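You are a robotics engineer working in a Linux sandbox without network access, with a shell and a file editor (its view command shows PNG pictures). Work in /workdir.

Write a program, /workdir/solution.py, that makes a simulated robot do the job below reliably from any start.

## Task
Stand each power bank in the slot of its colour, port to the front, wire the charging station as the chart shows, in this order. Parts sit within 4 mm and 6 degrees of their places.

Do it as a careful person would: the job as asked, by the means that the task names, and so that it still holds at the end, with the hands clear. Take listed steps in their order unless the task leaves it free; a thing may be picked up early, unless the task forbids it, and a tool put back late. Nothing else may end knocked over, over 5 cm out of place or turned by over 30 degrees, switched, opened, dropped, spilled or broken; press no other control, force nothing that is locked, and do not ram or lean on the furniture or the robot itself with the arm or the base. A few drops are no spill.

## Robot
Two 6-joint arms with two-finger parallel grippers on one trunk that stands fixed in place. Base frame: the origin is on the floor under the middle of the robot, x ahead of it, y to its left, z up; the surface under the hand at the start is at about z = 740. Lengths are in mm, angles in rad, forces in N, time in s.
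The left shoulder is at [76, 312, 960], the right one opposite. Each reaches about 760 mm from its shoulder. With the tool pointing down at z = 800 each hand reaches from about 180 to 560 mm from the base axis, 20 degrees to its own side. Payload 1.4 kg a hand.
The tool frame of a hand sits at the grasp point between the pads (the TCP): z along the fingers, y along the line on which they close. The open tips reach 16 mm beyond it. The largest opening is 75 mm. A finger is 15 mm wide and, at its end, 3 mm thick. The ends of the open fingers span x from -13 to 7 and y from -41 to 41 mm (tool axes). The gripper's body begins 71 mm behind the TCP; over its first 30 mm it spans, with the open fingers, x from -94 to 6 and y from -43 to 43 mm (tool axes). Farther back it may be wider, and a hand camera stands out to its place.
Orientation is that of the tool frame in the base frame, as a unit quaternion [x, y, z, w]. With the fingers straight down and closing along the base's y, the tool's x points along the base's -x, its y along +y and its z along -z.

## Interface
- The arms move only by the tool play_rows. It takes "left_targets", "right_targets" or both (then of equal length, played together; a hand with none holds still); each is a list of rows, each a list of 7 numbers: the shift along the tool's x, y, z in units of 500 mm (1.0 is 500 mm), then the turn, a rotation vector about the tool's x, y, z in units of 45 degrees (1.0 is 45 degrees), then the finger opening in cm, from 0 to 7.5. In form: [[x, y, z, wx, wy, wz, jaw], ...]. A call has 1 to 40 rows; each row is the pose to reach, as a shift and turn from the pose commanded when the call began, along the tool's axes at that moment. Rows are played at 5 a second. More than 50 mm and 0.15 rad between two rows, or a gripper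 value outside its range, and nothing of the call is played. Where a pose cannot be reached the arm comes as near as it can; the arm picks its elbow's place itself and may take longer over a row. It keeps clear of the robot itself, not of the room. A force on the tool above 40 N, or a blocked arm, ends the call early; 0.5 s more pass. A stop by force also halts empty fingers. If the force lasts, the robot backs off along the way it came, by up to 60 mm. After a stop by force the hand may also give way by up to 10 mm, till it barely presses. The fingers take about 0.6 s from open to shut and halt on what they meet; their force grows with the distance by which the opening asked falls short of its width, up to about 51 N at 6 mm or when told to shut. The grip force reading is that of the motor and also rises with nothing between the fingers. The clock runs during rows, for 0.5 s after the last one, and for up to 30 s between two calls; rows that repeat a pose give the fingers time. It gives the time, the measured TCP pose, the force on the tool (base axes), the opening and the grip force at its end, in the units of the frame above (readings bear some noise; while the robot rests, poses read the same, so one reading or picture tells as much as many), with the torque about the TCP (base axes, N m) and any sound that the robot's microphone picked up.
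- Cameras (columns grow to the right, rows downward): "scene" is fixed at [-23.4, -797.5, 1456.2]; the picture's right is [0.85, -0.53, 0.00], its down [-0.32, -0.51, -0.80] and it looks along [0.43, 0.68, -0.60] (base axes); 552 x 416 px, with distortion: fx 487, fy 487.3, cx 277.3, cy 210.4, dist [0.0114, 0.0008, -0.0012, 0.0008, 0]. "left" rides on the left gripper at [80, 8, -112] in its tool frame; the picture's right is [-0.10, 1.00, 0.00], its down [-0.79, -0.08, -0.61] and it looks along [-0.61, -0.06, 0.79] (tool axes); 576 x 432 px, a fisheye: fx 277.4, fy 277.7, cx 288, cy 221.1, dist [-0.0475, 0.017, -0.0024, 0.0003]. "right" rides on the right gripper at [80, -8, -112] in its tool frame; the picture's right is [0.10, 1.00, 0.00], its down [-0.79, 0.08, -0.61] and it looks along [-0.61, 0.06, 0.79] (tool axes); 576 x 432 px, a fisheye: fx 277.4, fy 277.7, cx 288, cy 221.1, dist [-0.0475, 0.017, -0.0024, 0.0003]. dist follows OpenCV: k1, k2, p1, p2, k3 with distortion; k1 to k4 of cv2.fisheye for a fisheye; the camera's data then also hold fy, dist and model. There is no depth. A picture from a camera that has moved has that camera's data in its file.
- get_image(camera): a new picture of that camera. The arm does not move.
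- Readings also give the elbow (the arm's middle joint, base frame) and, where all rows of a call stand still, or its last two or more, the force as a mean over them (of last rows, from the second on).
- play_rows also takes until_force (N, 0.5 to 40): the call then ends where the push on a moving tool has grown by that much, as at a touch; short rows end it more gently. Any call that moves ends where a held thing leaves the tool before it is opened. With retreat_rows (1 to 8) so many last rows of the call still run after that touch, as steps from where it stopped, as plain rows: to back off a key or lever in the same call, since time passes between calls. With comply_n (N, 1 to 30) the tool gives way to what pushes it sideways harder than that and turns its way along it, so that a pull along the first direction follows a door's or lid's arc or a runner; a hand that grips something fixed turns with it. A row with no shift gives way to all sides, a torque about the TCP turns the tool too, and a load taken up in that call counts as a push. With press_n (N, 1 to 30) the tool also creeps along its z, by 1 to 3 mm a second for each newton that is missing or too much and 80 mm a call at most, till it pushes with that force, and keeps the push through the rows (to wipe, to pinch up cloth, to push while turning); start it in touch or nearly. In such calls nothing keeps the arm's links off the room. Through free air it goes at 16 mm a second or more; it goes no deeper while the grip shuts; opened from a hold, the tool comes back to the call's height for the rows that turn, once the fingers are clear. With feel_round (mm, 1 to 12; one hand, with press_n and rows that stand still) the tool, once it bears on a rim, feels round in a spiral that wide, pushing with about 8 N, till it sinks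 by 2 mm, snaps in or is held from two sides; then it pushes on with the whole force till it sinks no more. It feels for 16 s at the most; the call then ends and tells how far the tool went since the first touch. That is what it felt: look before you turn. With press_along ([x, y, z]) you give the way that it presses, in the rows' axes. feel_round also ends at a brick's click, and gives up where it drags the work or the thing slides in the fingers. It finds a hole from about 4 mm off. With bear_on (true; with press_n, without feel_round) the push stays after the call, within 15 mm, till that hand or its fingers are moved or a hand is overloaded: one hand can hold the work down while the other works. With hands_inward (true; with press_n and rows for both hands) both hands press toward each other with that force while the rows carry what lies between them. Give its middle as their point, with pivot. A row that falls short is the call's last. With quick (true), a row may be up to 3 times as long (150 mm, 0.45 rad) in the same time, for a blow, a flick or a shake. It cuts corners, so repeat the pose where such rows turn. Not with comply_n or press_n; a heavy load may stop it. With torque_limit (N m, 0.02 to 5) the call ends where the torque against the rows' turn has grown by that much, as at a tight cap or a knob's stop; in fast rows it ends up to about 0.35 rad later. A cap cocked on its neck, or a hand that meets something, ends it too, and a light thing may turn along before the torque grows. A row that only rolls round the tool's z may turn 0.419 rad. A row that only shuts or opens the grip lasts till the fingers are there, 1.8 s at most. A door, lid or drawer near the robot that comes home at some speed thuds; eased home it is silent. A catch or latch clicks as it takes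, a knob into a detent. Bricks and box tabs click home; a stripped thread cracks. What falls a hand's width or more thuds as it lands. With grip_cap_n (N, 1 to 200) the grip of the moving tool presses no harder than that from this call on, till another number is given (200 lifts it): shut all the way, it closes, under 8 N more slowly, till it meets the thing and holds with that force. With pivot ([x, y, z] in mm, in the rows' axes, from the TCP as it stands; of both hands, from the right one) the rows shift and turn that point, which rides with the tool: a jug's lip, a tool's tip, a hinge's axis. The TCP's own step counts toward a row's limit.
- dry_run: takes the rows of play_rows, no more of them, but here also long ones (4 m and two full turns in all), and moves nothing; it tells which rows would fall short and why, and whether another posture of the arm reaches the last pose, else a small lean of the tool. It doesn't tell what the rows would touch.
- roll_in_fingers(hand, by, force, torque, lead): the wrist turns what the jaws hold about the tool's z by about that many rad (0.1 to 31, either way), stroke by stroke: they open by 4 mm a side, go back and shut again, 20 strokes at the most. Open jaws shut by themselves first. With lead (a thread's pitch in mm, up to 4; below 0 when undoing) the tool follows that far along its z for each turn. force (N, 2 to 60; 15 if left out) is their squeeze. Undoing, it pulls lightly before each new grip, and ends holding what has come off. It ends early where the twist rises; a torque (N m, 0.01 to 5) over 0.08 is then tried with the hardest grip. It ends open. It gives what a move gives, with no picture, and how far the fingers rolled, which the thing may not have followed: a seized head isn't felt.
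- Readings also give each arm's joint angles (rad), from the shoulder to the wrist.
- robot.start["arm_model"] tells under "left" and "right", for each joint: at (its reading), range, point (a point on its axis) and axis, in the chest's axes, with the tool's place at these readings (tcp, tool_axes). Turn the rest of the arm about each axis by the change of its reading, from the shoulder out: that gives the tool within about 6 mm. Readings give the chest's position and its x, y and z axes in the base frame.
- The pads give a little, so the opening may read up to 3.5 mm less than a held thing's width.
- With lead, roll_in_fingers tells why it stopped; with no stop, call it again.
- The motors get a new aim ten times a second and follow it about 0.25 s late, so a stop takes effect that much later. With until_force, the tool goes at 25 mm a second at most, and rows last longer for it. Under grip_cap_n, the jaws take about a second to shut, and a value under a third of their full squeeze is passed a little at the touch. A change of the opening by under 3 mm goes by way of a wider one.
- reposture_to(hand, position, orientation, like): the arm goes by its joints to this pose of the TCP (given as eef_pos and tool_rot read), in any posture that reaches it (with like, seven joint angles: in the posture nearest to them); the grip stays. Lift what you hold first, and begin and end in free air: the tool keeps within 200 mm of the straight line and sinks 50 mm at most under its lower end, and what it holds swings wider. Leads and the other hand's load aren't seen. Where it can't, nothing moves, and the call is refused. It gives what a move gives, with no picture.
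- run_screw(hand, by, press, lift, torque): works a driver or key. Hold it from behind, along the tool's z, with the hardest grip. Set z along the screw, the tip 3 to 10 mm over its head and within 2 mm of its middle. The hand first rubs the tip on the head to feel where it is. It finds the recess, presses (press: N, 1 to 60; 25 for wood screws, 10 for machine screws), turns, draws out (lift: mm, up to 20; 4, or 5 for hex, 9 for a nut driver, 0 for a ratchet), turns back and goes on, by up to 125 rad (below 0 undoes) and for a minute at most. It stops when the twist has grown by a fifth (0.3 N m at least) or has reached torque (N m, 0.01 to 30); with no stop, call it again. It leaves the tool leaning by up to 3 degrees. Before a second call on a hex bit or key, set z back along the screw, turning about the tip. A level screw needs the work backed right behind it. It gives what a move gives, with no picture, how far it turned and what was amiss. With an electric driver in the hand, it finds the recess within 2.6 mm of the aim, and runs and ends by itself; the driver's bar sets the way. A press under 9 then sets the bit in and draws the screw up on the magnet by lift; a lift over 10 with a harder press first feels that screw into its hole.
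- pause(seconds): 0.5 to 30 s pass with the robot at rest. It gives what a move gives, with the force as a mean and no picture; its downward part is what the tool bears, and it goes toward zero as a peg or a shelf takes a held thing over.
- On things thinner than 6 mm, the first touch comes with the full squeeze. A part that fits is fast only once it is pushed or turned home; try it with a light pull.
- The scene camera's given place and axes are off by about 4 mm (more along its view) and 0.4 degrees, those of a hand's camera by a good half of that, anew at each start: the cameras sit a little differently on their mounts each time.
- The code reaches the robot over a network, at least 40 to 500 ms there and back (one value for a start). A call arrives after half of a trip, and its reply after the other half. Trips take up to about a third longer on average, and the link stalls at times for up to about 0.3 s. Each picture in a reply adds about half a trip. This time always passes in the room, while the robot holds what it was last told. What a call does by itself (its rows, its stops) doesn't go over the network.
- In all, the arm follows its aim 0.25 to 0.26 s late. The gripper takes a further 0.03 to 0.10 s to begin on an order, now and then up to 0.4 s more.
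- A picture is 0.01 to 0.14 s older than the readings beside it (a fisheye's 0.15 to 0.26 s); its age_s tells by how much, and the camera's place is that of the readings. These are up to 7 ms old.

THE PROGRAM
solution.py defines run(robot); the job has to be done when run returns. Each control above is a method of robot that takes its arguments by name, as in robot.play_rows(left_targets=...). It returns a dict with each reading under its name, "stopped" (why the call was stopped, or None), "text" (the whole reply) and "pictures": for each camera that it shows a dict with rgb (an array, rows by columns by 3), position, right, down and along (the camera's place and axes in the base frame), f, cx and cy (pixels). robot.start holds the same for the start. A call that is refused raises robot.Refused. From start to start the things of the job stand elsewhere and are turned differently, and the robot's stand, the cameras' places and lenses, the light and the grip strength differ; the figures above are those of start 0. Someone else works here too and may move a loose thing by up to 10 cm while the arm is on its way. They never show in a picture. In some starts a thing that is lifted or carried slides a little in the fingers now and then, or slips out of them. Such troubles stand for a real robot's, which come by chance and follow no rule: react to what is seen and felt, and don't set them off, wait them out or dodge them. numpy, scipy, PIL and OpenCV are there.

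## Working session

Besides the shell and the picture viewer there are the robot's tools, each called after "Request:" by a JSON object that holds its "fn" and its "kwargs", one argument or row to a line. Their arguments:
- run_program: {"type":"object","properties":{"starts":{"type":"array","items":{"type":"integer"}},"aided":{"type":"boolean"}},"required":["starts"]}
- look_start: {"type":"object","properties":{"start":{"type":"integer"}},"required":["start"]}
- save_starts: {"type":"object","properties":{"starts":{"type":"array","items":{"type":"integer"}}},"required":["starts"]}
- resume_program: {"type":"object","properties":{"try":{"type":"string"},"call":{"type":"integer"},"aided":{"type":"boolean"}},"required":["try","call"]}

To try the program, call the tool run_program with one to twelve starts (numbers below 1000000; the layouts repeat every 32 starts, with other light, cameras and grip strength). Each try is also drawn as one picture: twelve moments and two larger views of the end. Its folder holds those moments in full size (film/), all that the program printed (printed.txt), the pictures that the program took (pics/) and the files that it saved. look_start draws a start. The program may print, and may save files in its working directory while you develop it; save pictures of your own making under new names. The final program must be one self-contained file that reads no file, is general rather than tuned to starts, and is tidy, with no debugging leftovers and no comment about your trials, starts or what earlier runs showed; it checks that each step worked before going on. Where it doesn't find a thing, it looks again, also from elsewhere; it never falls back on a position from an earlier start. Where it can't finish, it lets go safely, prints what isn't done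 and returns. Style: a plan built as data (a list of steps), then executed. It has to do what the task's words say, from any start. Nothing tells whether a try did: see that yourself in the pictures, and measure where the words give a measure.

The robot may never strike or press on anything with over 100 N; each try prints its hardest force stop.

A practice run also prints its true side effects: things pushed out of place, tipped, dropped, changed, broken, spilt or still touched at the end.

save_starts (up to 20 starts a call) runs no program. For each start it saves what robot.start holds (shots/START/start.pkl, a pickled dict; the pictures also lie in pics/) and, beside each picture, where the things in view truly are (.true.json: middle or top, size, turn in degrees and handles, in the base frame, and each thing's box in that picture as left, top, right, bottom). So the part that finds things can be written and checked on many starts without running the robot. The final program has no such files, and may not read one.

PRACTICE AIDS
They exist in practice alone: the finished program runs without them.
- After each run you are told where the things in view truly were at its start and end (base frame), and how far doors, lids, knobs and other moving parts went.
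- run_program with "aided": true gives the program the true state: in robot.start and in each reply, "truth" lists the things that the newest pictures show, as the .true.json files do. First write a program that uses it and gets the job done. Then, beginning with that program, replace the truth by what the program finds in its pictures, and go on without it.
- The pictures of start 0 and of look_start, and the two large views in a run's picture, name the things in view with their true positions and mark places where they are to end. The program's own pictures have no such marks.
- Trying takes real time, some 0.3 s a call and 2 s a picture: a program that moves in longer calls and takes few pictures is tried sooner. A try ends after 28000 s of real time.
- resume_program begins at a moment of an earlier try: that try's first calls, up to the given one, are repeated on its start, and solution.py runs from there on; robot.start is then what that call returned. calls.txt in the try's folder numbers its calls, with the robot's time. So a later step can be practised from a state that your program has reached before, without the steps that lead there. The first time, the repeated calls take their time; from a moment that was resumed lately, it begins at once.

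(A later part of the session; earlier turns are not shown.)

```bash
cd /workdir && cat src/85_hands.py
```

```text
# ---------------------------------------------------------------- taking up, carrying and setting down

HOVER = 45.0
HOOKS = [65, 45, 90, 28, 110]   # how far behind a plug its cable may be hooked
BANK_HOOKS = [-4, 2, 8]         # how far above its middle a bank may be hooked
OPEN_LINE = -110.0              # at this x, before the station, a hand has the most room
NEAREST = 320.0                 # nothing is set down nearer to the robot
SLACK_SPAN = 140.0              # between ports as near as this a lead has the slack for a loop
HANGING = 345.0                 # a lead hangs clear of the table from a plug that is held so high
LAYING = [(0, 295), (70, 275), (140, 230), (195, 165), (230, 95), (245, 50)]        # distance gone, height
RESTING_PLACES = grid(np.arange(-170, 200, 22), np.arange(-520, 521, 22), np.arange(-180, 180, 15) * DEG)


def hover(tool):
    return shifted(tool, HOVER * unit(unit(UP - tool[2, 1] * tool[:3, 1]) - tool[:3, 2]))


def behind(thing, axes, hook, step):
    """The pose of the shut fingers from which this step takes them into a bank, or into a plug's cable."""
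    frame, size = upright(thing)
    if thing.is_bank:
        point = frame[:3, 3] - (np.abs(unit(step) @ frame[:3, :3]) @ size / 2 + 16) * unit(step) + hook * UP
    else:
        back, across, _ = rz(heading(frame)).T
        point = apply(frame, (0, 0, -size[2] / 2)) - hook * back - 16 / abs(unit(step) @ across) * unit(step)
    return fingers_on(point, axes, 0)


def tries_here(thing):
    return sum(np.linalg.norm(place - thing.pose[:3, 3]) < 20 for place in thing.tries)


def tool_yaw(tool):
    return np.arctan2(-tool[0, 1], tool[1, 1])


class Handler(Workplace):
    """Gets a bank or a plug into a hand, held so that it can go home."""

    def __init__(self, robot):
        super().__init__(robot)
        self.tangled = set()            # the inks of leads that have fallen

    # ---- which grips lead home

    def tool_at_home(self, arm, thing, hold, leeway=0.0):
        """The tool's pose with the thing at home (a plug: either way up), if the hand can be there."""
        home = self.home(thing)
        for T in (home, home @ pose(axes=rx(np.pi)))[:1 if thing.is_bank else 2]:
            tool = T @ inv(hold)
            start = lifted(tool, 48) if thing.is_bank else shifted(tool, -45 * T[:3, 0])
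            end = shifted(tool, (9 - 6 * leeway) * T[:3, 0])
            lean = np.arctan2(tool[:3, 2] @ home[:3, 0], -tool[2, 2]) / DEG
            along = apply(inv(home) @ tool, FINGERTIP)[0]
            fits = -20 < lean < 45 if thing.is_bank else \
                24 - 3 * leeway < lean < 42 + 5.5 * leeway and -13 < along < 4 + leeway + min(lean - 33, 4) / 2
            if fits and abs(tool[2, 1]) < 0.1 \
                    and all(arm.joints_for(one, (2 - leeway) * DEG) is not None for one in (start, end)):
                return tool
        return None

    def trend(self, plug, x, y):
        """The heading that its cable gives a plug which is drawn to this place before the station."""
        if not self.partner(plug).placed:
            behind = self.local(apply(plug.pose, (-110, 0, 0)))
            return np.arctan2(y - behind[1], x - behind[0])
        anchor = self.port_y(self.partner(plug).port)
        chord = np.arctan2(y - anchor, x + 20) % (2 * np.pi)
        return chord + np.sign(anchor - self.port_y(plug.port)) * 50 * DEG      # the lead bows toward the port

    def turn_home(self, thing, T):
        """How far a thing at T must turn to go home. A plug must not put a loop into a lead that has no slack."""
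        local = inv(self.station) @ T
        if thing.is_bank or not self.partner(thing).placed:
            return -heading(local)
        span = self.port_y(thing.port) - self.port_y(self.partner(thing).port)
        if abs(span) < SLACK_SPAN:
            return -heading(local)
        trend = self.trend(thing, *local[:2, 3])
        return 2 * np.pi * (span < 0) - trend - wrap(heading(local) - trend)

    def choose_grip(self, thing, T=None, most=np.inf):
        """The best (cost, arm, grip) for a thing, if it lay at T."""
        T = thing.pose if T is None else T
        frame, size = upright(thing, T)
        room, best = self.room(thing), (most, None, None)
        if not thing.is_bank and self.partner(thing).pose is not None:
            room.add(self.partner(thing).pose, self.partner(thing).shape.boxes[:1] + [[3], [-3]])
        unwound, fallen = abs(self.turn_home(thing, T)) <= np.pi, has_fallen(thing, T)
        for rank, arm in enumerate(self.nearest_arms((frame[:3, 3] + self.home(thing)[:3, 3]) / 2)):
            for grip in bank_grips(fallen, *size) if thing.is_bank else plug_grips(slant(frame), *size):
                cost, tool = grip.cost + 0.5 * rank, frame @ grip.tool
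                if cost >= best[0]:
                    break
                q = arm.joints_for(tool, 2 * DEG)
                if q is None:
                    continue
                cost += max(0, 50 - q[2] / DEG) / 15            # a stretched arm aims badly
                hold = squared(inv(tool) @ T)
                if fallen:
                    cost += REGRIP * (merit(best_stance(thing, hold)) <= merit(T))
                else:
                    cost += REGRIP * (not unwound or self.tool_at_home(arm, thing, hold) is None)
                if cost >= best[0] or arm.joints_for(hover(tool)) is None:
                    continue
                balls = hand_balls(grip.opening)
                gap = min(room.clearance(tool, np.r_[balls, hand_balls(size[1])]), room.clearance(hover(tool), balls))
                cost += max(0, 8 - gap) / 2
                if gap > 2 and over_table(tool, balls[balls[:, 3] > 0]) > 8 and cost < best[0]:
                    best = cost, arm, grip
        return best

    # ---- taking up

    def fetch(self, things):
        """Gets one of these things, by choice the first, into a hand, so that it can go home. Returns the arm."""
        for _ in range(9):
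            if "pop" in self.link.sounds:
                raise Trouble("a plug was pulled out")
            thing = self.single_out(things)
            if thing.is_bank and not thing.port_seen and not has_fallen(thing):
                self.look_for_port(thing)
            thing.tries.append(thing.pose[:3, 3])
            if self.choose_grip(thing)[1] is None or tries_here(thing) % 3 == 0:
                self.rake(thing)
                continue
            arm = self.take(thing)
            if arm is not None:
                if abs(excess(thing, arm.hold, arm.opening)) < (2.5 if thing.is_bank else 0.8) \
                        and abs(self.turn_home(thing, thing.pose)) <= np.pi \
                        and self.tool_at_home(arm, thing, arm.hold, 0.5) is not None:
                    return arm
                self.set_down(arm)
        raise Trouble(f"no good grip on the {things[0]}")

    def single_out(self, things):
        """Looks for these things, each time from another side, and returns the one that is best to take."""
        def drawback(one):
            return self.choose_grip(one)[0] + 8 * (one.port != things[0].port) + 3 * tries_here(one), one.pose[0, 3]

        turn = (0, 30, -30)[sum(len(thing.tries) for thing in things) % 3]
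        seen = self.find(things, turn)
        for thing in things:
            if thing not in seen and drawback(min(seen, key=drawback))[0] > 2.5:
                place = self.place_of(seen[0] if self.place_of(thing) is None else thing)
                seen += self.spot_at(place, things, 270, turn + 30)
        return min(seen, key=drawback)

    def take(self, thing):
        """Picks up a thing that has just been seen. Returns the arm, or None if that failed."""
        for again in range(4):
            _, arm, grip = self.choose_grip(thing)
            if arm is None:
                return None
            before = upright(thing)[0]
            self.go(arm, hover(before @ grip.tool), jaw=grip.opening)
            if not self.see_again(self.look(arm), thing):
                return None
            frame = upright(thing)[0]
            change = offset(before, frame) / (1 + again / 2)
            if np.linalg.norm(change[:3]) < 10 and np.linalg.norm(change[3:]) < 12 * DEG \
                    and arm.joints_for(frame @ grip.tool) is not None:
                return arm if self.close_on(arm, thing, grip) else None
        return None

    def see_again(self, view, thing):
        """Finds a thing anew from close by, as this hand's camera has it."""
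        into, fits = adjoint(inv(thing.pose) @ upright(thing)[0]), []
        expected = inv(view.camera) @ thing.pose
        for height in (1, 4)[view.station is None:]:
            doubt = into @ spread((4, 4, height), (height if thing.is_bank else 3, height + 1, 5)) @ into.T
            for seen in (expected, best_swing(view.picture, thing.shape, expected, 25)):
                fits.append(fit_shape(view.picture, thing.shape, seen, doubt,
                                      (10, 7, 4, 2, 2)[not thing.is_bank:], expected))
        fit = max(fits, key=lambda one: min(one.share, 0.88))
        if fit.share < 0.62 or fit.found < 15:
            loose = [thing] if thing.is_bank else [plug for plug in self.leads[thing.ink] if not plug.placed]
            return thing in self.spot(view, loose)
        fit.pose = view.camera @ fit.pose
        if not thing.is_bank and fit.share < 0.9:
            rolled = fit_plug(view, [thing.kind], thing.ink, fit.pose)[1]
            fit = rolled if rolled.share > fit.share + 0.08 else fit
        thing.pose = self.facing(view, thing, levelled(thing, fit.pose))
        return True

    def close_on(self, arm, thing, grip):
        """Goes down round a thing, shuts the fingers, and lifts it a little. Tells if that worked."""
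        frame, thing.silhouettes = upright(thing)[0], []
        tool = goal = frame @ grip.tool
        way = unit(tool[:3, 3] - hover(tool)[:3, 3])
        allowed = 8 if thing.is_bank else 5.5, grip.spare - 1, 6
        for _ in range(3):
            arm.stroke(goal, way, 30, 0 if thing.is_bank else 2.5 + abs(slant(frame)) / 15)
            miss = apply(arm.tool, FINGERTIP) - apply(tool, FINGERTIP)
            if (np.abs(miss @ frame[:3, :3]) < allowed).all():
                arm.grip(0, 1)
                hold = gripped(thing, inv(arm.tool) @ thing.pose, arm.opening)
                if -1.7 < excess(thing, hold, arm.opening) < 2.5:
                    arm.held, arm.hold, thing.placed = thing, hold, False
                    arm.slide(lifted(arm.tool, 12) if thing.is_bank else hover(tool), 8, free=False, rest=0)
                    return True
                arm.grip(grip.opening, 1)
                break
            corrected = shifted(goal, -0.5 * np.clip(miss, -4, 4) * [1, 1, 0])
            goal = goal if arm.joints_for(corrected) is None else corrected
        arm.slide(hover(tool), free=False)
        return False

    def see_held(self, arm, view):
        """Measures how the thing lies in the fingers; it may have slid or turned between the pads."""
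        thing, picture, across = arm.held, copy.copy(view.picture), np.abs(arm.hold[1, :3]).round()
        if arm.opening < thing.size.min() - 4:
            raise Trouble(f"the {thing} slipped out")

        def fitted(shape, slack, sunk=0):
            doubt = spread(np.where(across, 0.25, slack * np.array([3, 1, 1])), np.where(across, 4 * slack, 0.3))
            fit = fit_shape(picture, shape, inv(arm.mount) @ shifted(arm.hold, (0, 0, sunk)), doubt,
                            (5 * slack, 3 * slack, 4, 3, 2, 2))
            return fit.share * (fit.found > 10), arm.mount @ fit.pose

        if thing.is_bank:
            fits = [max((fitted(thing.shape, *start) for start in ((1, 0), (3, 0), (3, 10), (3, 20))),
                        key=lambda fit: fit[0] - np.linalg.norm(offset(arm.hold, fit[1]) * np.repeat([0.01, 0.5], 3)))]
        else:
            picture.clear = np.ones_like(picture.clear)
            fits = (fitted(plug_ends(thing.kind, thing.ink, True), slack) for slack in (1, 3, 6))
        for share, hold in fits:
            if share > (0.55 if thing.is_bank else 0.7):
                arm.hold = hold
                return True
        return False

    def rake(self, thing):
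        """Hooks the shut fingers behind a thing that can't be gripped, and draws it into the open."""
        arm, axes, hook, step = self.way_to_rake(thing)
        self.go(arm, hover(behind(thing, axes, hook, step)), jaw=0)
        view = self.look(arm)
        if not thing.is_bank:
            self.see_again(view, thing)
        tool = behind(thing, axes, hook, step)
        self.lose(thing, thing.pose[:3, 3] + (0.9 if thing.is_bank else 0.6) * step)
        arm.stroke(tool, unit(tool[:3, 3] - hover(tool)[:3, 3]), 30, 0 if thing.is_bank else 2)
        arm.rub(shifted(tool, step), 0 if thing.is_bank else 2)
        arm.slide(hover(shifted(tool, step - 10 * unit(step))), free=False, rest=0)

    def rake_steps(self, thing):
        """The steps by which a thing may be raked, the best first."""
        room = self.room(thing)
        wanted = (OPEN_LINE - self.local(thing.pose[:3, 3])[0]) * self.station[:3, 0]
        most = 170 if thing.is_bank else 70 if self.partner(thing).placed else 140
        length = np.clip(np.linalg.norm(wanted), 60, most)

        def drawback(way):
            if thing.is_bank:
                gaps = [room.clearance(shifted(thing.pose, gone * way), thing_balls(thing))
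                        for gone in np.linspace(10, length, 10)]
                return -np.minimum(gaps, 0).mean() / 4 - way @ unit(wanted)
            nose = apply(thing.pose, (15, 0, 0)) + 0.9 * length * way
            crowding = max(0, 45 - room.clearance(pose(nose), np.zeros((1, 4)))) / 60
            return crowding - way @ unit(wanted) + 0.3 * abs(way @ thing.pose[:3, 0])

        turns = heading(self.station) + np.arange(0, 360, 20) * DEG if thing.is_bank else \
            heading(thing.pose) + grid([-90, 90], [0, -20, 20, -40, 40]).sum(1) * DEG
        ways = sorted([rz(turn)[:, 0] for turn in turns], key=drawback)
        return [part * length * way for way in ways[:5] for part in (1, 0.6)]

    def way_to_rake(self, thing):
        """The arm, the tool's axes, the place to hook and the step for raking a thing."""
        place, balls, before, after = thing.pose[:3, 3], hand_balls(0), self.room(), self.room(thing)
        hooks = BANK_HOOKS if thing.is_bank else np.roll(HOOKS, -((len(thing.tries) - 1) % 3))
        stances = sorted(grid([20, 35, 45, 0, -20], [0, -25, 25, -50, 50], [0, -45, 45, -80, 80]),
                         key=lambda stance: abs(stance[0] - 20) + abs(stance[1]) + abs(stance[2]))
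        for step, hook in itertools.product(self.rake_steps(thing), hooks):
            for arm, (lean, yaw, spin) in itertools.product(self.nearest_arms(place), stances):
                axes = tool_axes(bearing(arm, place) + yaw * DEG, lean * DEG) @ rz(spin * DEG)
                tool = behind(thing, axes, hook, step)
                poses = [shifted(tool, gone * step) for gone in np.linspace(0, 1, 8)]
                poses += [hover(poses[0]), hover(poses[-1])]
                if unit(step) @ axes[:, 2] < 0.1 and all(arm.joints_for(T, 3 * DEG) is not None for T in poses) \
                        and min(before.clearance(T, balls) for T in (tool, hover(tool))) > 3 \
                        and all(after.clearance(T, balls) > 5 for T in poses):
                    return arm, axes, hook, step
        raise Trouble(f"no way to get at the {thing}")

    # ---- carrying

    def carry(self, arm, tool):
        """Takes the held plug to a pose, and its lead's loose end to the side of that end's port.

        The end is drawn along if it lies on that side already; else the lead is lifted and laid down.
        """
        plug, other, goal = arm.held, self.partner(arm.held), (tool @ arm.hold)[:3, 3]
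        if not other.placed:
            side = 1 if self.port_y(other.port) - self.port_y(plug.port) > SLACK_SPAN else -1
            end = self.trailing(arm, goal)
            if end is None or plug.ink in self.tangled or side * (self.local(end)[1] - self.port_y(plug.port)) < 60 \
                    or side * (self.place_of(other) - plug.pose[:3, 3]) @ rz(heading(plug.pose))[:, 1] < 0:
                end = self.lay(arm, tool, side)
            self.lose(other, end)
        self.go(arm, tool)

    def is_crowded(self, x, y):
        """Tells if a place before the station is under the bow of a wired lead."""
        bows = [[self.port_y(plug.port) for plug in lead] for lead in self.leads.values()
                if all(plug.placed for plug in lead)]
        return np.any([np.hypot((y - (a + b) / 2) / (abs(a - b) / 2 + 30), x / 175) < 1 for a, b in bows], 0)

    def trailing(self, arm, goal):
        """Where the loose end comes to lie if the held plug is drawn to `goal`; None if that won't do."""
        end, room = self.place_of(self.partner(arm.held)), self.room()
        if end is None:
            return None
        for point in np.linspace((arm.tool @ arm.hold)[:3, 3], goal, 12)[1:] * [1, 1, 0] + end[2] * UP:
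            span = np.linalg.norm(end - point)
            end = point + (end - point) * min(1, LEAD_SPAN / span)
            cable = np.linspace(point, end, 12)[:1 if span < LEAD_SPAN else 11]
            if room.clearance(np.eye(4), np.c_[cable, np.full(len(cable), 5)]) < 0:
                return None
        return None if self.is_crowded(*self.local(end)[:2]) else end

    def lay(self, arm, tool, side):
        """Lifts a lead till it hangs, and lays it out from one side to this pose. Returns where its end lands."""
        plug, room, balls = arm.held, self.room(), self.balls(arm)
        goal = self.local((tool @ arm.hold)[:3, 3])
        landing = apply(self.station, (-130, goal[1] + side * LAYING[-1][0], 0))
        along = -side * self.station[:3, 1]
        turn = wrap(np.arctan2(along[1], along[0]) - heading(tool @ arm.hold))
        postures = []
        for distance, height in [(0, HANGING)] + LAYING:
            for part in (1, 0.85, 0.7, 0.55, 0.4, 0):
                axes = rz(part * turn) @ tool[:3, :3]
                q = leant(arm, pose(landing + distance * along + height * UP - axes @ arm.hold[:3, 3], axes))
                if q is not None and room.clearance(arm.tool_at(q), balls) > 12 \
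                        and over_table(arm.tool_at(q), balls) > 15:
                    postures.append(q)
                    break
        if len(postures) < 3:
            raise Trouble(f"no room to lay out the lead of the {plug}")
        self.move(arm, postures[0], height=HANGING + 30, rest=5)
        arm.follow(swing(postures, 25), rest=0)
        self.tangled.discard(plug.ink)
        return landing

    # ---- setting down

    def rate_places(self, arm):
        """A first cost for each resting place: by the way there and home, and by how the cable would lie."""
        thing, (x, y, turn) = arm.held, RESTING_PLACES.T

        def distance(point):
            return np.hypot(*(RESTING_PLACES[:, :2] - self.local(point)[:2]).T)

        left = self.turn_home(thing, thing.pose) - wrap(turn + heading(self.station) - heading(thing.pose))
        anchored = not thing.is_bank and self.partner(thing).placed
        costs = distance(self.home(thing)[:3, 3] - 110 * self.station[:3, 0]) / 4 \
            + distance(apply(arm.tool, arm.hold[:3, 3])) / 8 + np.abs(left if anchored else wrap(left)) / DEG / 2
        if thing.is_bank:
            return costs
        kink = np.maximum(0, np.abs(wrap(turn - self.trend(thing, x, y))) / DEG - 35)
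        return costs + 2 * kink + 150 * self.is_crowded(x, y) + sum(60 * (distance(one) < 45) for one in thing.tries)

    def resting_place(self, arm):
        """The tool's pose for setting the held thing down where it can be gripped better."""
        thing, room, balls = arm.held, self.room(), self.balls(arm)
        anchor = None if thing.is_bank or not self.partner(thing).placed else self.partner(thing).pose
        stance = best_stance(thing, arm.hold)
        extent, hold = np.abs(stance) @ thing.size, arm.hold @ pose(axes=stance.T)
        tilted = 0.1 < abs(stance[2, 2]) < 0.9
        half = np.maximum(extent, thing.size) / 2 + (10, 14, 0)
        footprint = grid(np.arange(-half[0], half[0] + 1, 4), np.arange(-half[1], half[1] + 1, 4), [0])
        costs, needed, best = self.rate_places(arm), self.turn_home(thing, thing.pose), (np.inf, None)
        for i in np.argsort(costs):
            if costs[i] > best[0]:
                break
            T = self.station @ pose((*RESTING_PLACES[i, :2], extent[2] / 2 + 8 * tilted), rz(RESTING_PLACES[i, 2]))
            if anchor is not None and apart(T @ pose((-30, 0, 0)), anchor @ pose((-30, 0, 0))) > 0.9 * LEAD_SPAN:
                continue
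            tool = T @ inv(hold)
            if T[0, 3] < NEAREST or arm.joints_for(tool, 2 * DEG) is None:
                continue
            cost = costs[i] + (0 if self.is_bare(apply(T, footprint)) else 600 if thing.is_bank else 150)
            turned = tool_yaw(tool) - tool_yaw(arm.tool)
            if cost > best[0] or (anchor is not None and abs(self.turn_home(thing, T) + turned - needed) > np.pi):
                continue
            tool = lifted(tool, max(0.0, -over_table(tool, balls)))
            if arm.joints_for(hover(tool)) is None or room.clearance(tool, balls) < 12:
                continue
            if not thing.is_bank and anchor is None and self.trailing(arm, T[:3, 3]) is None:
                cost += 200
            if cost < best[0] and self.choose_grip(thing, T if tilted else T @ pose(axes=stance), 1.1)[1] is None:
                cost += 200 if thing.is_bank else 60
            best = min(best, (cost, tool), key=lambda pair: pair[0])
        if best[1] is None:
            raise Trouble(f"no room to set the {thing} down")
        return best[1]

    def set_down(self, arm):
        thing, tool, hold = arm.held, self.resting_place(arm), arm.hold
        if thing.is_bank:
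            self.go(arm, lifted(tool, 12))
            self.see_held(arm, self.look(arm))
            if arm.joints_for(tool @ hold @ inv(arm.hold)) is not None:
                tool = tool @ hold @ inv(arm.hold)
        else:
            if not self.partner(thing).placed:
                end = self.trailing(arm, (tool @ hold)[:3, 3])
                self.lose(self.partner(thing), tool[:3, 3] if end is None else end)
            self.go(arm, lifted(tool, 25))
        arm.slide(lifted(tool, -2), 4, free=False)
        self.release(arm, hover(tool))

    def release(self, arm, away):
        """Lets go where the hand is, and withdraws."""
        thing = arm.held
        thing.pose = arm.tool @ arm.hold
        arm.play([arm.joints], 1)
        arm.held = None
        arm.grip(arm.opening + 13, 1)
        arm.slide(away, 7, free=False, rest=0)
```

```bash
cd /workdir && cat src/90_skills.py src/99_plan.py
```

```text
# ---------------------------------------------------------------- standing banks and pushing plugs home

NOSE_DOWN = 5 * DEG             # a bank that is tilted so clears the lip of its slot
PLUG_PLAY = {"large": (1.0, 0.85), "small": (1.0, 0.8), "round": (0.65, 0.65)}      # in the port: across, up
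AIMS = grid(np.arange(-4, 4.1, 0.25), np.arange(-5, 5.1, 0.25))                     # round the mouth: across, up
TOUCH_SAG = np.array([0.0, 1.0])        # a plug that presses on a face reads so much too low
LARGEST_GAP = 1.7


class Worker(Handler):
    """Stands banks in their slots, pushes plugs into ports, and checks both."""

    inspected = False

    # ---- banks

    def stand(self, bank):
        """Stands a bank in its slot: between the walls, back to the end, then down."""
        arm = self.fetch([bank])

        def tool_at(*place):
            return self.slot(bank) @ pose(place, ry(-NOSE_DOWN)) @ inv(arm.hold)

        def height():
            return apply(inv(self.slot(bank)), apply(arm.tool, arm.hold[:3, 3]))[2]

        for across in (0, 0, -1.5, 1.5, -3, 3):
            self.go(arm, tool_at(-55, 0, 52))
            self.see_held(arm, self.look(arm))
            arm.slide(tool_at(-7, across, 48), 10)
            self.look(arm)
            arm.stroke(tool_at(-7, across, 26), -UP, 22, 11)
            if height() < 19.5:
                break
        else:
            raise Trouble(f"the {bank} doesn't go into its slot")
        for back in (2, 6, 10):
            arm.slide(tool_at(back, 0, 14), 3, free=False, rest=1)
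            arm.slide(tool_at(back - 1, 0, -4), 3, free=False)
            if height() < 4:
                break
        self.release(arm, lifted(arm.tool, 45))
        if not self.check_bank(arm, bank):
            raise Trouble(f"the {bank} doesn't stand right")

    def check_bank(self, arm, bank):
        """Checks by its port that a bank is down in its slot, the right way round."""
        for yaw in (0, 20, -20):
            port = apply(self.slot(bank), BANK_PORT)
            self.go(arm, viewpoint(port, heading(self.station) + yaw * DEG, 35 * DEG, 215), jaw=WIDE_OPEN)
            if self.see_port(self.look(arm), bank):
                bank.placed = True
                return True
        bank.placed = bank.port_seen = False
        return False

    def see_port(self, view, bank):
        """Tells if a bank's port is where it belongs, and measures how far to the side it is."""
        plainness, across, up = spot_port(view, bank.ink, self.slot(bank)) or (0, 0, 0)
        seen = plainness > 1.5 * PLAIN_PORT and abs(across) < 3.5 and -4 < up < 1
        if seen:
            bank.pose = self.slot(bank) @ pose((0, across, 0))
        return seen

    # ---- plugs

    def connect(self, plugs):
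        """Pushes one of these plugs home in its port."""
        arm = self.fetch(plugs)
        self.push_in(arm)
        self.leave_plug(arm)

    def leave_plug(self, arm):
        plug = arm.held
        plug.placed = True
        try:
            self.release(arm, shifted(lifted(arm.tool, 32), -16 * self.station[:3, 0]))
        finally:
            plug.pose = self.home(plug)

    def tip_place(self, arm):
        """Where the tip of the held plug is, from the mouth of its port: in, across and up."""
        plug = arm.held
        tip = apply(arm.tool @ arm.hold, [plug.size[0] / 2 + PLUGS[plug.kind][1][0], 0, 0])
        return apply(inv(self.mouth(plug.port)), tip)

    def shows_well(self, arm, tool):
        """Tells if the hand can be at this pose, with nothing of the held plug's colour behind that plug."""
        plug = arm.held
        alike = Room([(self.station, STATION.boxes[STATION.box_inks == INKS.index(plug.ink)])]
                     + [(bank.pose, bank.shape.boxes) for bank in self.banks.values() if bank.ink == plug.ink])
        nose = apply(tool @ arm.hold, (plug.size[0] / 2, 0, 0))
        ray = nose + np.outer(np.arange(0, 200, 6), unit(nose - apply(tool, EYE)))
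        return arm.joints_for(tool, DEG) is not None and self.room().clearance(tool, self.balls(arm)) > 8 \
            and alike.clearance(np.eye(4), np.c_[ray, 0 * ray[:, 0]][ray[:, 2] > TABLE]) > 8

    def push_in(self, arm):
        """Feels for the port with light touches, and pushes the held plug home."""
        plug = arm.held
        tip = PLUGS[plug.kind][1][0]

        def tool_at(depth, across=0.0, up=0.0, dip=0):
            tool, mouth = self.tool_at_home(arm, plug, arm.hold, 1.5), self.mouth(plug.port)
            if tool is None:
                raise Trouble(f"the {plug} has slid in the fingers")
            return mouth @ pose((depth, across, up), ry(dip * DEG)) @ pose((-tip, 0, 0)) @ inv(mouth) @ tool

        starts = [(depth, across, 10, dip) for dip in (22, 12, 0) for across in (0, -30, 30)
                  for depth in (-90, -75, -60)]
        start = next((one for one in starts if self.shows_well(arm, tool_at(*one))), (-45, 0, 10, 0))
        chance = (1 + ((AIMS / [0.8, 1.2]) ** 2).sum(1) / 4) ** -3.0
        nearness = np.exp(-0.5 * ((AIMS[:, None] - AIMS) ** 2).sum(2) / 0.9 ** 2)
        self.carry(arm, tool_at(*start))
        for _ in range(3):
            measured = self.see_held(arm, self.look(arm))
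            arm.slide(tool_at(-22), 9, rest=3)
            self.look(arm)
            drift = np.zeros(2)
            self.link.heard("snap")
            for touches in range(6 if measured else 3):
                aim, axes = AIMS[(nearness @ chance).argmax()], self.mouth(plug.port)[:3, :3]
                arm.stroke(tool_at(0, *(aim - drift)), axes[:, 0], 18, 5)
                depth = self.tip_place(arm)[0]
                if depth < -11:
                    break
                if not touches:         # the face tells how far off the plug is along the camera's line of sight
                    arm.hold = inv(arm.tool) @ shifted(arm.tool @ arm.hold, axes @ [-1, 0, 0.35] * (depth + 0.4))
                touch = self.tip_place(arm)[1:] + TOUCH_SAG
                if (np.abs(touch - aim) < 4).all() and self.drive_home(arm) or self.link.heard("snap"):
                    return
                drift += np.clip(np.abs(touch - aim) / 6, 0.3, 0.7) * (touch - aim)
                chance *= 1 - 0.85 * np.exp(-(((AIMS - touch) / PLUG_PLAY[plug.kind]) ** 2).sum(1) ** 2)
            arm.slide(tool_at(-20), 5, rest=0, free=False)
            arm.slide(tool_at(*start), rest=3)
            if not measured:
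                break
        raise Trouble(f"the {plug} doesn't find its port")

    def drive_home(self, arm):
        """Shoves a plug that has met something, and harder if it has entered. Tells if it snapped home."""
        mouth, before = self.mouth(arm.held.port), self.tip_place(arm)
        for force in (20, 26, 32):
            if self.link.heard("snap"):
                return True
            tip = self.tip_place(arm)
            if force > 20 and (tip[0] < 1.5 or np.linalg.norm((tip - before)[1:]) > 5):
                return False
            arm.shove(force * mouth[:3, 0], mouth[:3, 3])
        return self.link.heard("snap")

    def see_gap(self, view, plug):
        """How far a plug stands out of its port; None if that doesn't show, and infinity if it is gone."""
        seat, shape = self.home(plug), plug_ends(plug.kind, plug.ink, False)
        pixels = view.pixels(apply(seat, grid([-12, -10, -8], [-2, 0, 2], [0])))
        if not view.picture.shows(pixels).all():
            return None
        if view.picture.nearest(view.masks[plug.ink], pixels).mean() < 0.3:
            return np.inf
        fit = max((view.fit(shape, seat @ pose((-gap, 0, 0)), spread((3, 1, 0.4), (3, 1, 2)), (4, 3, 2, 2))
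                   for gap in (0, 4, 8)), key=lambda one: min(one.share, 0.8))
        return -offset(seat, fit.pose)[0] if fit.share > 0.65 else None

    def press_home(self, plug):
        """Takes hold of a plug that has crept out of its port, and pushes it back in."""
        grip = plug_grips(0, *plug.size)[0]
        for arm in self.nearest_arms(plug.pose[:3, 3]):
            if all(arm.joints_for(T, DEG) is not None for T in (plug.pose @ grip.tool, hover(plug.pose @ grip.tool))):
                self.go(arm, hover(plug.pose @ grip.tool), jaw=grip.opening)
                self.look(arm)
                tool = plug.pose @ grip.tool
                arm.stroke(tool, unit(tool[:3, 3] - hover(tool)[:3, 3]), 30, 0)
                arm.grip(0, 1)
                arm.held, arm.hold = plug, inv(arm.tool) @ plug.pose
                self.link.heard("snap")
                self.drive_home(arm)
                self.leave_plug(arm)
                return

    def check_plugs(self):
        """Looks at each plug that was pushed home, and sees to those that aren't. Tells if all were."""
        plugs = [thing for thing in self.standing() if not thing.is_bank]
        view, sound = None, True
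        for plug in sorted(plugs, key=lambda one: -self.port_y(one.port)):
            y, gap = self.port_y(plug.port), None
            if view is not None and abs(self.local(view.camera[:3, 3])[1] - y) < 70:
                gap = self.see_gap(view, plug)
            for aside, yaw in ((-35, 0), (0, 30), (0, -30)):
                if gap is None or gap > LARGEST_GAP:
                    view = self.look_at(apply(self.station, (-26, y + aside, PORT_HEIGHT)), 200, yaw, plugs, True)
                    gap = gap if view is None else self.see_gap(view, plug)
            if gap == np.inf:
                plug.placed = False
                self.lose(plug, apply(self.home(plug), (-60, 0, 0)))
            elif gap is None or gap > LARGEST_GAP:
                plug.pose = self.home(plug) @ pose((-(gap or 0), 0, 0))
                self.press_home(plug)
            sound &= gap is not None and gap <= LARGEST_GAP
        return sound

    # ---- after trouble

    def recover(self):
        """Leaves the hands empty and clear of the table."""
        for arm in self.arms.values():
            thing = arm.held
            if thing is not None:
                with contextlib.suppress(Trouble):
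                    arm.grip(0, 2)
            if thing is not None and arm.opening > thing.size.min() - 4:
                try:
                    away = 45 * UP if thing.is_bank else -30 * self.station[:3, 0]
                    if self.room().clearance(arm.tool, self.balls(arm)) < 10:
                        arm.slide(shifted(arm.tool, away), 6, free=False)
                    thing.pose = arm.tool @ arm.hold
                    self.set_down(arm)
                except Trouble as trouble:
                    print(f"The {thing} is let go where it is: {trouble}.")
            if arm.held is not None:
                thing.placed = False
                self.lose(thing, arm.tool[:3, 3])
                if not thing.is_bank:
                    self.tangled.add(thing.ink)
                arm.held = None
                with contextlib.suppress(Trouble):
                    arm.grip(arm.opening + 15, 1)


# ---------------------------------------------------------------- the job

@dataclass
class Survey:
    """Find the station, the chart and the loose things."""

    def is_done(self, worker):
        return worker.surveyed

    def do(self, worker):
        worker.survey()


@dataclass
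class Stand:
    """Stand the bank of this colour in its slot."""
    ink: str

    def is_done(self, worker):
        return worker.banks[self.ink].placed

    def do(self, worker):
        worker.stand(worker.banks[self.ink])


@dataclass
class Wire:
    """Push both plugs of the lead of this colour home. Its ends are (kind of plug, port)."""
    ink: str
    ends: list

    def is_done(self, worker):
        return all(plug.placed for plug in worker.leads[self.ink])

    def do(self, worker):
        lead = worker.leads[self.ink]
        free = [(kind, port) for kind, port in self.ends if not any(p.placed and p.port == port for p in lead)]
        loose = [plug for plug in lead if not plug.placed]
        for plug in loose:
            plug.port = next(port for kind, port in free if kind == plug.kind)
        worker.connect(sorted(loose, key=lambda plug: plug.port != free[0][1]))


@dataclass
class Inspect:
    """See that all plugs are still fully home; push back those that aren't, and note those that are gone."""

    def is_done(self, worker):
        return worker.inspected

    def do(self, worker):
        worker.inspected = worker.check_plugs()
        if not worker.inspected:
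            raise Trouble("not all plugs were home")


# A lead's first end is that for the farther port, so that the other trails to the side of its own.
PLAN = [Survey(),
        Stand("blue"),
        Stand("red"),
        Stand("green"),
        Wire("red", [("large", "hub 1"), ("small", "red bank")]),
        Wire("green", [("small", "green bank"), ("large", "hub 2")]),
        Wire("blue", [("large", "hub 3"), ("small", "blue bank")]),
        Wire("yellow", [("large", "hub DOCK"), ("small", "dock")]),
        Wire("dark", [("round", "hub IN"), ("round", "supply")]),
        Inspect()]
TRIES = 8


def carry_out(worker, plan):
    """Always works at the first step that isn't done, till all are or one has gone wrong too often."""
    troubles = [0] * len(plan)
    while max(troubles) < TRIES:
        number = next((i for i, step in enumerate(plan) if not step.is_done(worker)), None)
        if number is None:
            return
        try:
            if worker.link.heard("pop"):
                troubles[number] += 1
                worker.check_plugs()
            else:
                plan[number].do(worker)
        except Trouble as trouble:
            print(f"Trouble: {trouble}.")
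            troubles[number] += 1
            worker.recover()


def run(robot):
    worker = Worker(robot)
    carry_out(worker, PLAN)
    worker.park()
    for thing in worker.things():
        if not thing.placed:
            print(f"Not done: the {thing} is not in its place.")
    if not worker.inspected:
        print("Not done: the plugs weren't all seen to be fully home.")
```

```bash
cd /workdir && ./build.sh && rm -rf v/src027 && cp -r src v/src027 && grep -n "truth\|open(\|pickle" solution.py; wc -l solution.py; cat src/50_arm.py
```

```text
2497 solution.py
# ---------------------------------------------------------------- the arms

SHOULDERS = {"left": np.array([60.0, 300, 960]), "right": np.array([60.0, -300, 960])}
UPPER_ARM, FOREARM, WRIST, HAND = 264.0, np.array([245.0, 0, 60]), 74.0, np.array([44, 0, 166.3])
FOREARM_LENGTH, FOREARM_BEND = np.linalg.norm(FOREARM), np.arctan2(FOREARM[2], FOREARM[0])
LOWEST = np.array([-100, -70, 24, -83, -83, -113]) * DEG
HIGHEST = np.array([100, 100, 165, 83, 83, 113]) * DEG
STIFFNESS = np.array([80, 80, 80, 10, 10, 10]) * 1000.0             # N mm a radian
FRICTION = np.array([0.43, 0.5, 0.66, 1.08, 1.05, 0.83]) * DEG      # how far a joint trails its aim
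LOAD_FRICTION = np.array([0, 0.13, 0.08, 0.3, 0, 0]) * DEG / 1000   # and how much more for a N mm of load
DROOP = np.array([0, 0.03, 0.03, 0.07, 0, 0]) * DEG / 1000          # how far its motor gives way to that load
BANK_WEIGHT = 1.9
WIND_UP = np.array([1.0, 1.5, 1.5, 2.0, 2.0, 2.0]) * DEG            # travel that surely breaks it loose
FLEX = np.array([0.3, 0.07, 0.04, 0.04, 0.12, 0.08])                # a link trails its motor by this part
SAG = np.array([0, 0.06, 0.17, 0, 0, 0]) * DEG / 1000               # a link sags this much for a N mm
LEVERS = np.array([450, 450, 380, 260, 180, 50])                    # from each joint to the fingertips


def chain(hand, q):
    """For six joint angles: a point on each axis, the axes, and the tool's pose."""
    turn = rz(q[0])
    shoulder = SHOULDERS[hand] + 20 * turn[:, 0]
    elbow = shoulder + turn @ ry(q[1]) @ (UPPER_ARM * UP)
    wrist = elbow + turn @ ry(q[1] + q[2] - np.pi / 2) @ FOREARM
    pitched = turn @ ry(q[1] + q[2] + q[3] - np.pi)
    swung = pitched @ rx(q[4])
    swivel = wrist - WRIST * pitched[:, 2]
    axes = swung @ rz(q[5]) @ FINGERS_DOWN
    return (np.array([SHOULDERS[hand], shoulder, elbow, wrist, swivel, swivel]),
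            np.array([UP, turn[:, 1], turn[:, 1], turn[:, 1], pitched[:, 0], swung[:, 2]]),
            pose(swivel + axes @ HAND, axes))


def bend(out, up):
    """Shoulder and elbow angles that put the wrist so far out and up, or None."""
    cosine = (out ** 2 + up ** 2 - UPPER_ARM ** 2 - FOREARM_LENGTH ** 2) / (2 * UPPER_ARM * FOREARM_LENGTH)
    if abs(cosine) > 1:
        return None
    elbow = np.arccos(cosine)
    inner = np.arctan2(FOREARM_LENGTH * np.sin(elbow), UPPER_ARM + FOREARM_LENGTH * cosine)
    return np.arctan2(out, up) - inner, elbow + FOREARM_BEND


def joints_of(hand, T):
    """The six joint angles for a pose of the tool, or None."""
    swivel = T[:3, 3] - T[:3, :3] @ HAND - SHOULDERS[hand]
    turn = np.arctan2(swivel[1], swivel[0])
    M = rz(-turn) @ T[:3, :3] @ FINGERS_DOWN
    pitch = np.arctan2(M[0, 2], M[2, 2])
    angles = bend(np.hypot(*swivel[:2]) - 20 + WRIST * np.sin(pitch), swivel[2] + WRIST * np.cos(pitch))
    if angles is None:
        return None
    return np.array([turn, *angles, pitch + np.pi - sum(angles),
                     np.arcsin(np.clip(-M[1, 2], -1, 1)), np.arctan2(M[1, 0], M[1, 1])])


def twists(hand, q):
    """How the tool moves for a small turn of each joint: one step in the base frame to a column."""
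    points, axes, _ = chain(hand, q)
    return np.c_[np.cross(points, axes), axes].T


def loads(hand, q):
    """The torques that the arm's weight puts on its joints."""
    points, axes, tool = chain(hand, q)
    weights = np.array([14, 10, 4.4, 9.8])
    middles = np.r_[(points[1:4] + points[2:5]) / 2, [apply(tool, [-40, 0, -110])]]
    torques = np.zeros(6)
    for j in (1, 2, 3):
        torques[j] = weights[j - 1:] @ (middles[j - 1:] - points[j]) @ [axes[j, 1], -axes[j, 0], 0]
    return torques


class Trouble(Exception):
    """A step went wrong; it may be tried again."""


class Link:
    """The robot, with its latest readings and the sounds that it has heard."""

    def __init__(self, robot):
        self.robot, self.reply, self.sounds, self.arms = robot, robot.start, set(), []

    def call(self, control, **arguments):
        try:
            reply = getattr(self.robot, control)(**arguments)
        except self.robot.Refused as refusal:
            raise Trouble(f"{control} was refused: {refusal}") from refusal
        self.sounds |= set(re.findall("[a-z]+", str(reply.get("heard"))))
        if control != "get_image":
            self.reply = reply
        return reply

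    def heard(self, sound):
        """Tells if this sound has come since it was last asked for."""
        came = sound in self.sounds
        self.sounds.discard(sound)
        return came


class Bearings:
    """A Kalman filter for where the station stands and how far each arm's readings are off.

    Its state: the station's x, y, z and heading; then, for each arm, six joint offsets and a step
    from the reckoned tool frame to the real one.
    """
    FIRST = {"left": 4, "right": 16}

    def __init__(self):
        arm = np.r_[np.full(6, 2.0 * DEG), np.full(3, 1.0), np.full(3, 0.6 * DEG)]
        self.state = np.r_[np.zeros(2), TABLE, np.zeros(25)]
        self.covariance = np.diag(np.r_[30, 30, 1.0, 5 * DEG, arm, arm] ** 2)

    @property
    def station(self):
        return pose(self.state[:3], rz(self.state[3]))

    def joint_offsets(self, hand):
        return self.state[self.FIRST[hand]:][:6]

    def hand_offset(self, hand):
        return nudge(self.state[self.FIRST[hand]:][6:12])

    def loosen(self, hand, travel):
        """The offsets change a little as the joints travel."""
        joints = self.FIRST[hand] + np.arange(6)
        self.covariance[joints, joints] += (0.04 * DEG) ** 2 + (0.15 * DEG) ** 2 * min(travel, 1.5)

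    def slope(self, arm):
        """How the station, as this arm's camera sees it, moves with the state."""
        H, first = np.zeros((6, len(self.state))), self.FIRST[arm.hand]
        back = adjoint(inv(self.station))
        H[:3, :3], H[5, 3] = self.station[:3, :3].T, 1
        H[:, first:first + 6] = -back @ twists(arm.hand, arm.bent(arm.joints))
        H[:, first + 6:first + 12] = -back @ adjoint(arm.tool)
        return H

    def doubt(self, arm):
        H = self.slope(arm)
        return H @ self.covariance @ H.T

    def correct(self, arm, fit):
        """Takes in a fit of the station to a picture of this arm's camera."""
        noise = np.linalg.inv(0.5 * fit.information + np.linalg.inv(spread(40, 10))) + spread(0.1, 0.03)
        before = self.state.copy()
        for _ in range(3):
            H = self.slope(arm)
            miss = offset(inv(arm.camera) @ self.station, fit.pose) + H @ (self.state - before)
            gain = self.covariance @ H.T @ np.linalg.inv(H @ self.covariance @ H.T + noise)
            self.state = before + gain @ miss
        self.covariance = self.covariance - gain @ H @ self.covariance
        self.covariance = (self.covariance + self.covariance.T) / 2


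class Arm:
    """Drives one arm by its joints, with their friction and their offsets made up for."""

    def __init__(self, link, hand, bearings):
        self.link, self.hand, self.bearings = link, hand, bearings
        link.arms.append(self)
        self.aim = self.motors
        self.jaw = min(self.opening, WIDE_OPEN)
        self.learnt = np.zeros((2, 6))                  # more of a lead for each joint, going down and up
        self.mount = None                               # the camera in the tool's frame
        self.held = None                                # the thing in the fingers
        self.hold = None                                # and its pose in the tool's frame

    # ---- what the readings tell

    def reading(self, name):
        return self.link.reply[f"{self.hand}_{name}"]

    @property
    def read_pose(self):
        axes = Rotation.from_quat(self.reading("tool_rot")).as_matrix()
        return pose(self.reading("eef_pos"), axes)

    @property
    def opening(self):
        return self.reading("opening")

    @property
    def motors(self):
        """The joint readings, refined by that of the tool's place, which has more digits."""
        read, side = self.reading("joint angles"), 1 if self.hand == "right" else -1
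        q = np.array([side * read[0], read[1], read[3], read[4], side * (np.pi / 2 - read[5]), -side * read[6]])
        points, axes, tool = chain(self.hand, q)
        J = np.cross(axes, tool[:3, 3] - points).T
        miss = self.reading("eef_pos") - tool[:3, 3]
        return q + J.T @ np.linalg.solve(J @ J.T + 100.0 ** 2 * np.eye(3), miss)

    @property
    def joints(self):
        motors = self.motors
        return motors - FLEX * (self.aim - motors)

    def bent(self, q):
        return q + self.bearings.joint_offsets(self.hand) + SAG * loads(self.hand, q)

    def tool_at(self, q):
        return chain(self.hand, self.bent(q))[2] @ self.bearings.hand_offset(self.hand)

    @property
    def tool(self):
        return self.tool_at(self.joints)

    @property
    def camera(self):
        return self.tool @ self.mount

    def joints_for(self, T, spare=0.0):
        """The joint angles that bring the real tool to T, or None if it is out of reach."""
        q = joints_of(self.hand, T @ inv(self.bearings.hand_offset(self.hand)))
        if q is None:
            return None
        q = q - self.bearings.joint_offsets(self.hand)
        if (q < LOWEST + spare).any() or (q > HIGHEST - spare).any():
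            return None
        return q - SAG * loads(self.hand, q)

    # ---- motion

    def take_aim(self, q):
        """Sets the commanded pose afresh, to that of these joint angles."""
        T, side = chain(self.hand, q)[2], 1 if self.hand == "right" else -1
        like = [side * q[0], q[1], 0, q[2], q[3], np.pi / 2 - side * q[4], -side * q[5]]
        try:
            self.link.call("reposture_to", hand=self.hand, position=T[:3, 3].tolist(),
                           orientation=Rotation.from_matrix(T[:3, :3]).as_quat().tolist(),
                           like=[float(a) for a in like])
            self.aim = np.array(q)
        except Trouble:
            self.aim = self.motors

    def play(self, aims, rest=0, jaw=None):
        """Commands these joint angles, one set to a row, and then rests for so many rows."""
        self.jaw = self.jaw if jaw is None else min(jaw, WIDE_OPEN)
        steps, before = [], self.aim
        for aim in aims:
            step = offset(chain(self.hand, before)[2], chain(self.hand, aim)[2])
            count = int(max(np.linalg.norm(step[:3]) / 42, np.linalg.norm(step[3:]) / 0.13)) + 1
            steps.extend(np.linspace(before, aim, count + 1)[1:])
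            before = aim
        steps += [before] * rest
        start = self.joints
        for first in range(0, len(steps), 40):
            origin, batch = chain(self.hand, self.aim)[2], steps[first:first + 40]
            rows = [(offset(origin, chain(self.hand, q)[2]) / np.repeat([500, np.pi / 4], 3)).tolist()
                    + [float(self.jaw) / 10] for q in batch]
            reply = self.link.call("play_rows", **{self.hand + "_targets": rows})
            self.aim = batch[-1]
            if reply["stopped"] or "short by" in reply["text"]:
                for arm in self.link.arms:              # a stop resets the commanded poses of both
                    arm.take_aim(arm.motors)
                raise Trouble(reply["stopped"] or f"the {self.hand} arm fell short")
        self.bearings.loosen(self.hand, np.abs(self.joints - start).max())

    def strain(self, q, force, point):
        """How far the aims must lead the joints at these angles, for a point in the tool's frame to press so."""
        points, axes, tool = chain(self.hand, self.bent(q))
        return np.cross(axes, apply(tool, point) - points) @ force / STIFFNESS

    def lead(self, q, steps):
        """How far the aims must lead the joints at these angles, for them to move the way of `steps`."""
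        load = loads(self.hand, q)
        friction = FRICTION + LOAD_FRICTION * np.abs(load)
        lead = np.where(steps > 0, self.learnt[1] + friction, self.learnt[0] - friction) - DROOP * load
        if self.held is not None and self.held.is_bank:
            lead += self.strain(q, BANK_WEIGHT * UP, self.hold[:3, 3])
        return lead

    def aims_along(self, path):
        """Aims that take the joints through these angles: each joint is led by as much as it trails."""
        before, lead, aims = self.joints, self.aim - self.joints, []
        for q in path:
            lead = np.where(np.abs(q - before) * LEVERS > 0.1, self.lead(q, q - before), lead)
            aims.append(q + lead)
            before = q
        return aims

    def follow(self, path, rest=2, jaw=None, free=True):
        """Takes the joints through these angles. In free air it learns how far they trail."""
        steps = np.diff([self.joints, *path], axis=0)[-5:]
        self.play(self.aims_along(path), rest, jaw)
        surprise = self.aim - self.joints - self.lead(self.joints, steps[-1])
        steady = (steps * steps[-1] > 0).all(0) & (np.abs(steps.sum(0)) > WIND_UP) & (np.abs(surprise) < 0.8 * DEG)
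        if free and rest:
            self.learnt[(steps[-1] > 0).astype(int), range(6)] += 0.25 * surprise * steady

    def reach(self, T):
        q = self.joints_for(T)
        if q is None:
            raise Trouble(f"out of the {self.hand} arm's reach")
        return q

    def line_to(self, goal, step):
        """The joint angles along a straight line to this pose, as far as it is within reach."""
        start = self.tool
        whole = offset(start, goal)
        count = int(max(np.linalg.norm(whole[:3]), 250 * np.linalg.norm(whole[3:])) / step) + 1
        path = [self.joints_for(start @ nudge(whole * (i + 1) / count)) for i in range(count)]
        return [q for q in path if q is not None] or [self.joints]

    def slide(self, goal, step=10.0, **options):
        self.follow(self.line_to(goal, step), **options)

    def stroke(self, goal, way, run_up, beyond):
        """Backs off, then passes through `goal` along `way` in one stroke, with all joints sliding."""
        there = self.reach(goal)
        travel = there - self.reach(shifted(goal, -run_up * way))
        extra = np.where(travel > 0, 1, -1) * np.maximum(WIND_UP - np.abs(travel), 0)
        start, back = there - travel - extra, []
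        left = run_up - (goal[:3, 3] - self.tool[:3, 3]) @ way
        if left > 8:
            back = self.line_to(shifted(self.tool, -0.6 * left * way), 0.4 * left)
        lead = self.lead(there, travel)
        parts = np.linspace(0, 1 + beyond / run_up, int((run_up + beyond) / 4) + 2)[1:]
        self.play(self.aims_along(back + [start, start]) +
                  [there + lead - (1 - part) * travel - max(0, 1 - part / 0.6) * extra for part in parts], 2)

    def shove(self, force, point):
        """A short push with this force, after which the arm goes slack."""
        push = self.joints + self.strain(self.joints, force, apply(inv(self.tool), point))
        with contextlib.suppress(Trouble):              # a hard push may count as a blocked arm
            self.play([push, push, self.joints], 2)

    def rub(self, goal, force):
        """Slides to a pose while the fingertips press down with this force."""
        extra = self.strain(self.joints, -force * UP, FINGERTIP)
        self.play([aim + extra for aim in self.aims_along(self.line_to(goal, 7))], 1)

    def grip(self, jaw, rest=0):
        self.play([self.aim], rest, jaw)
```

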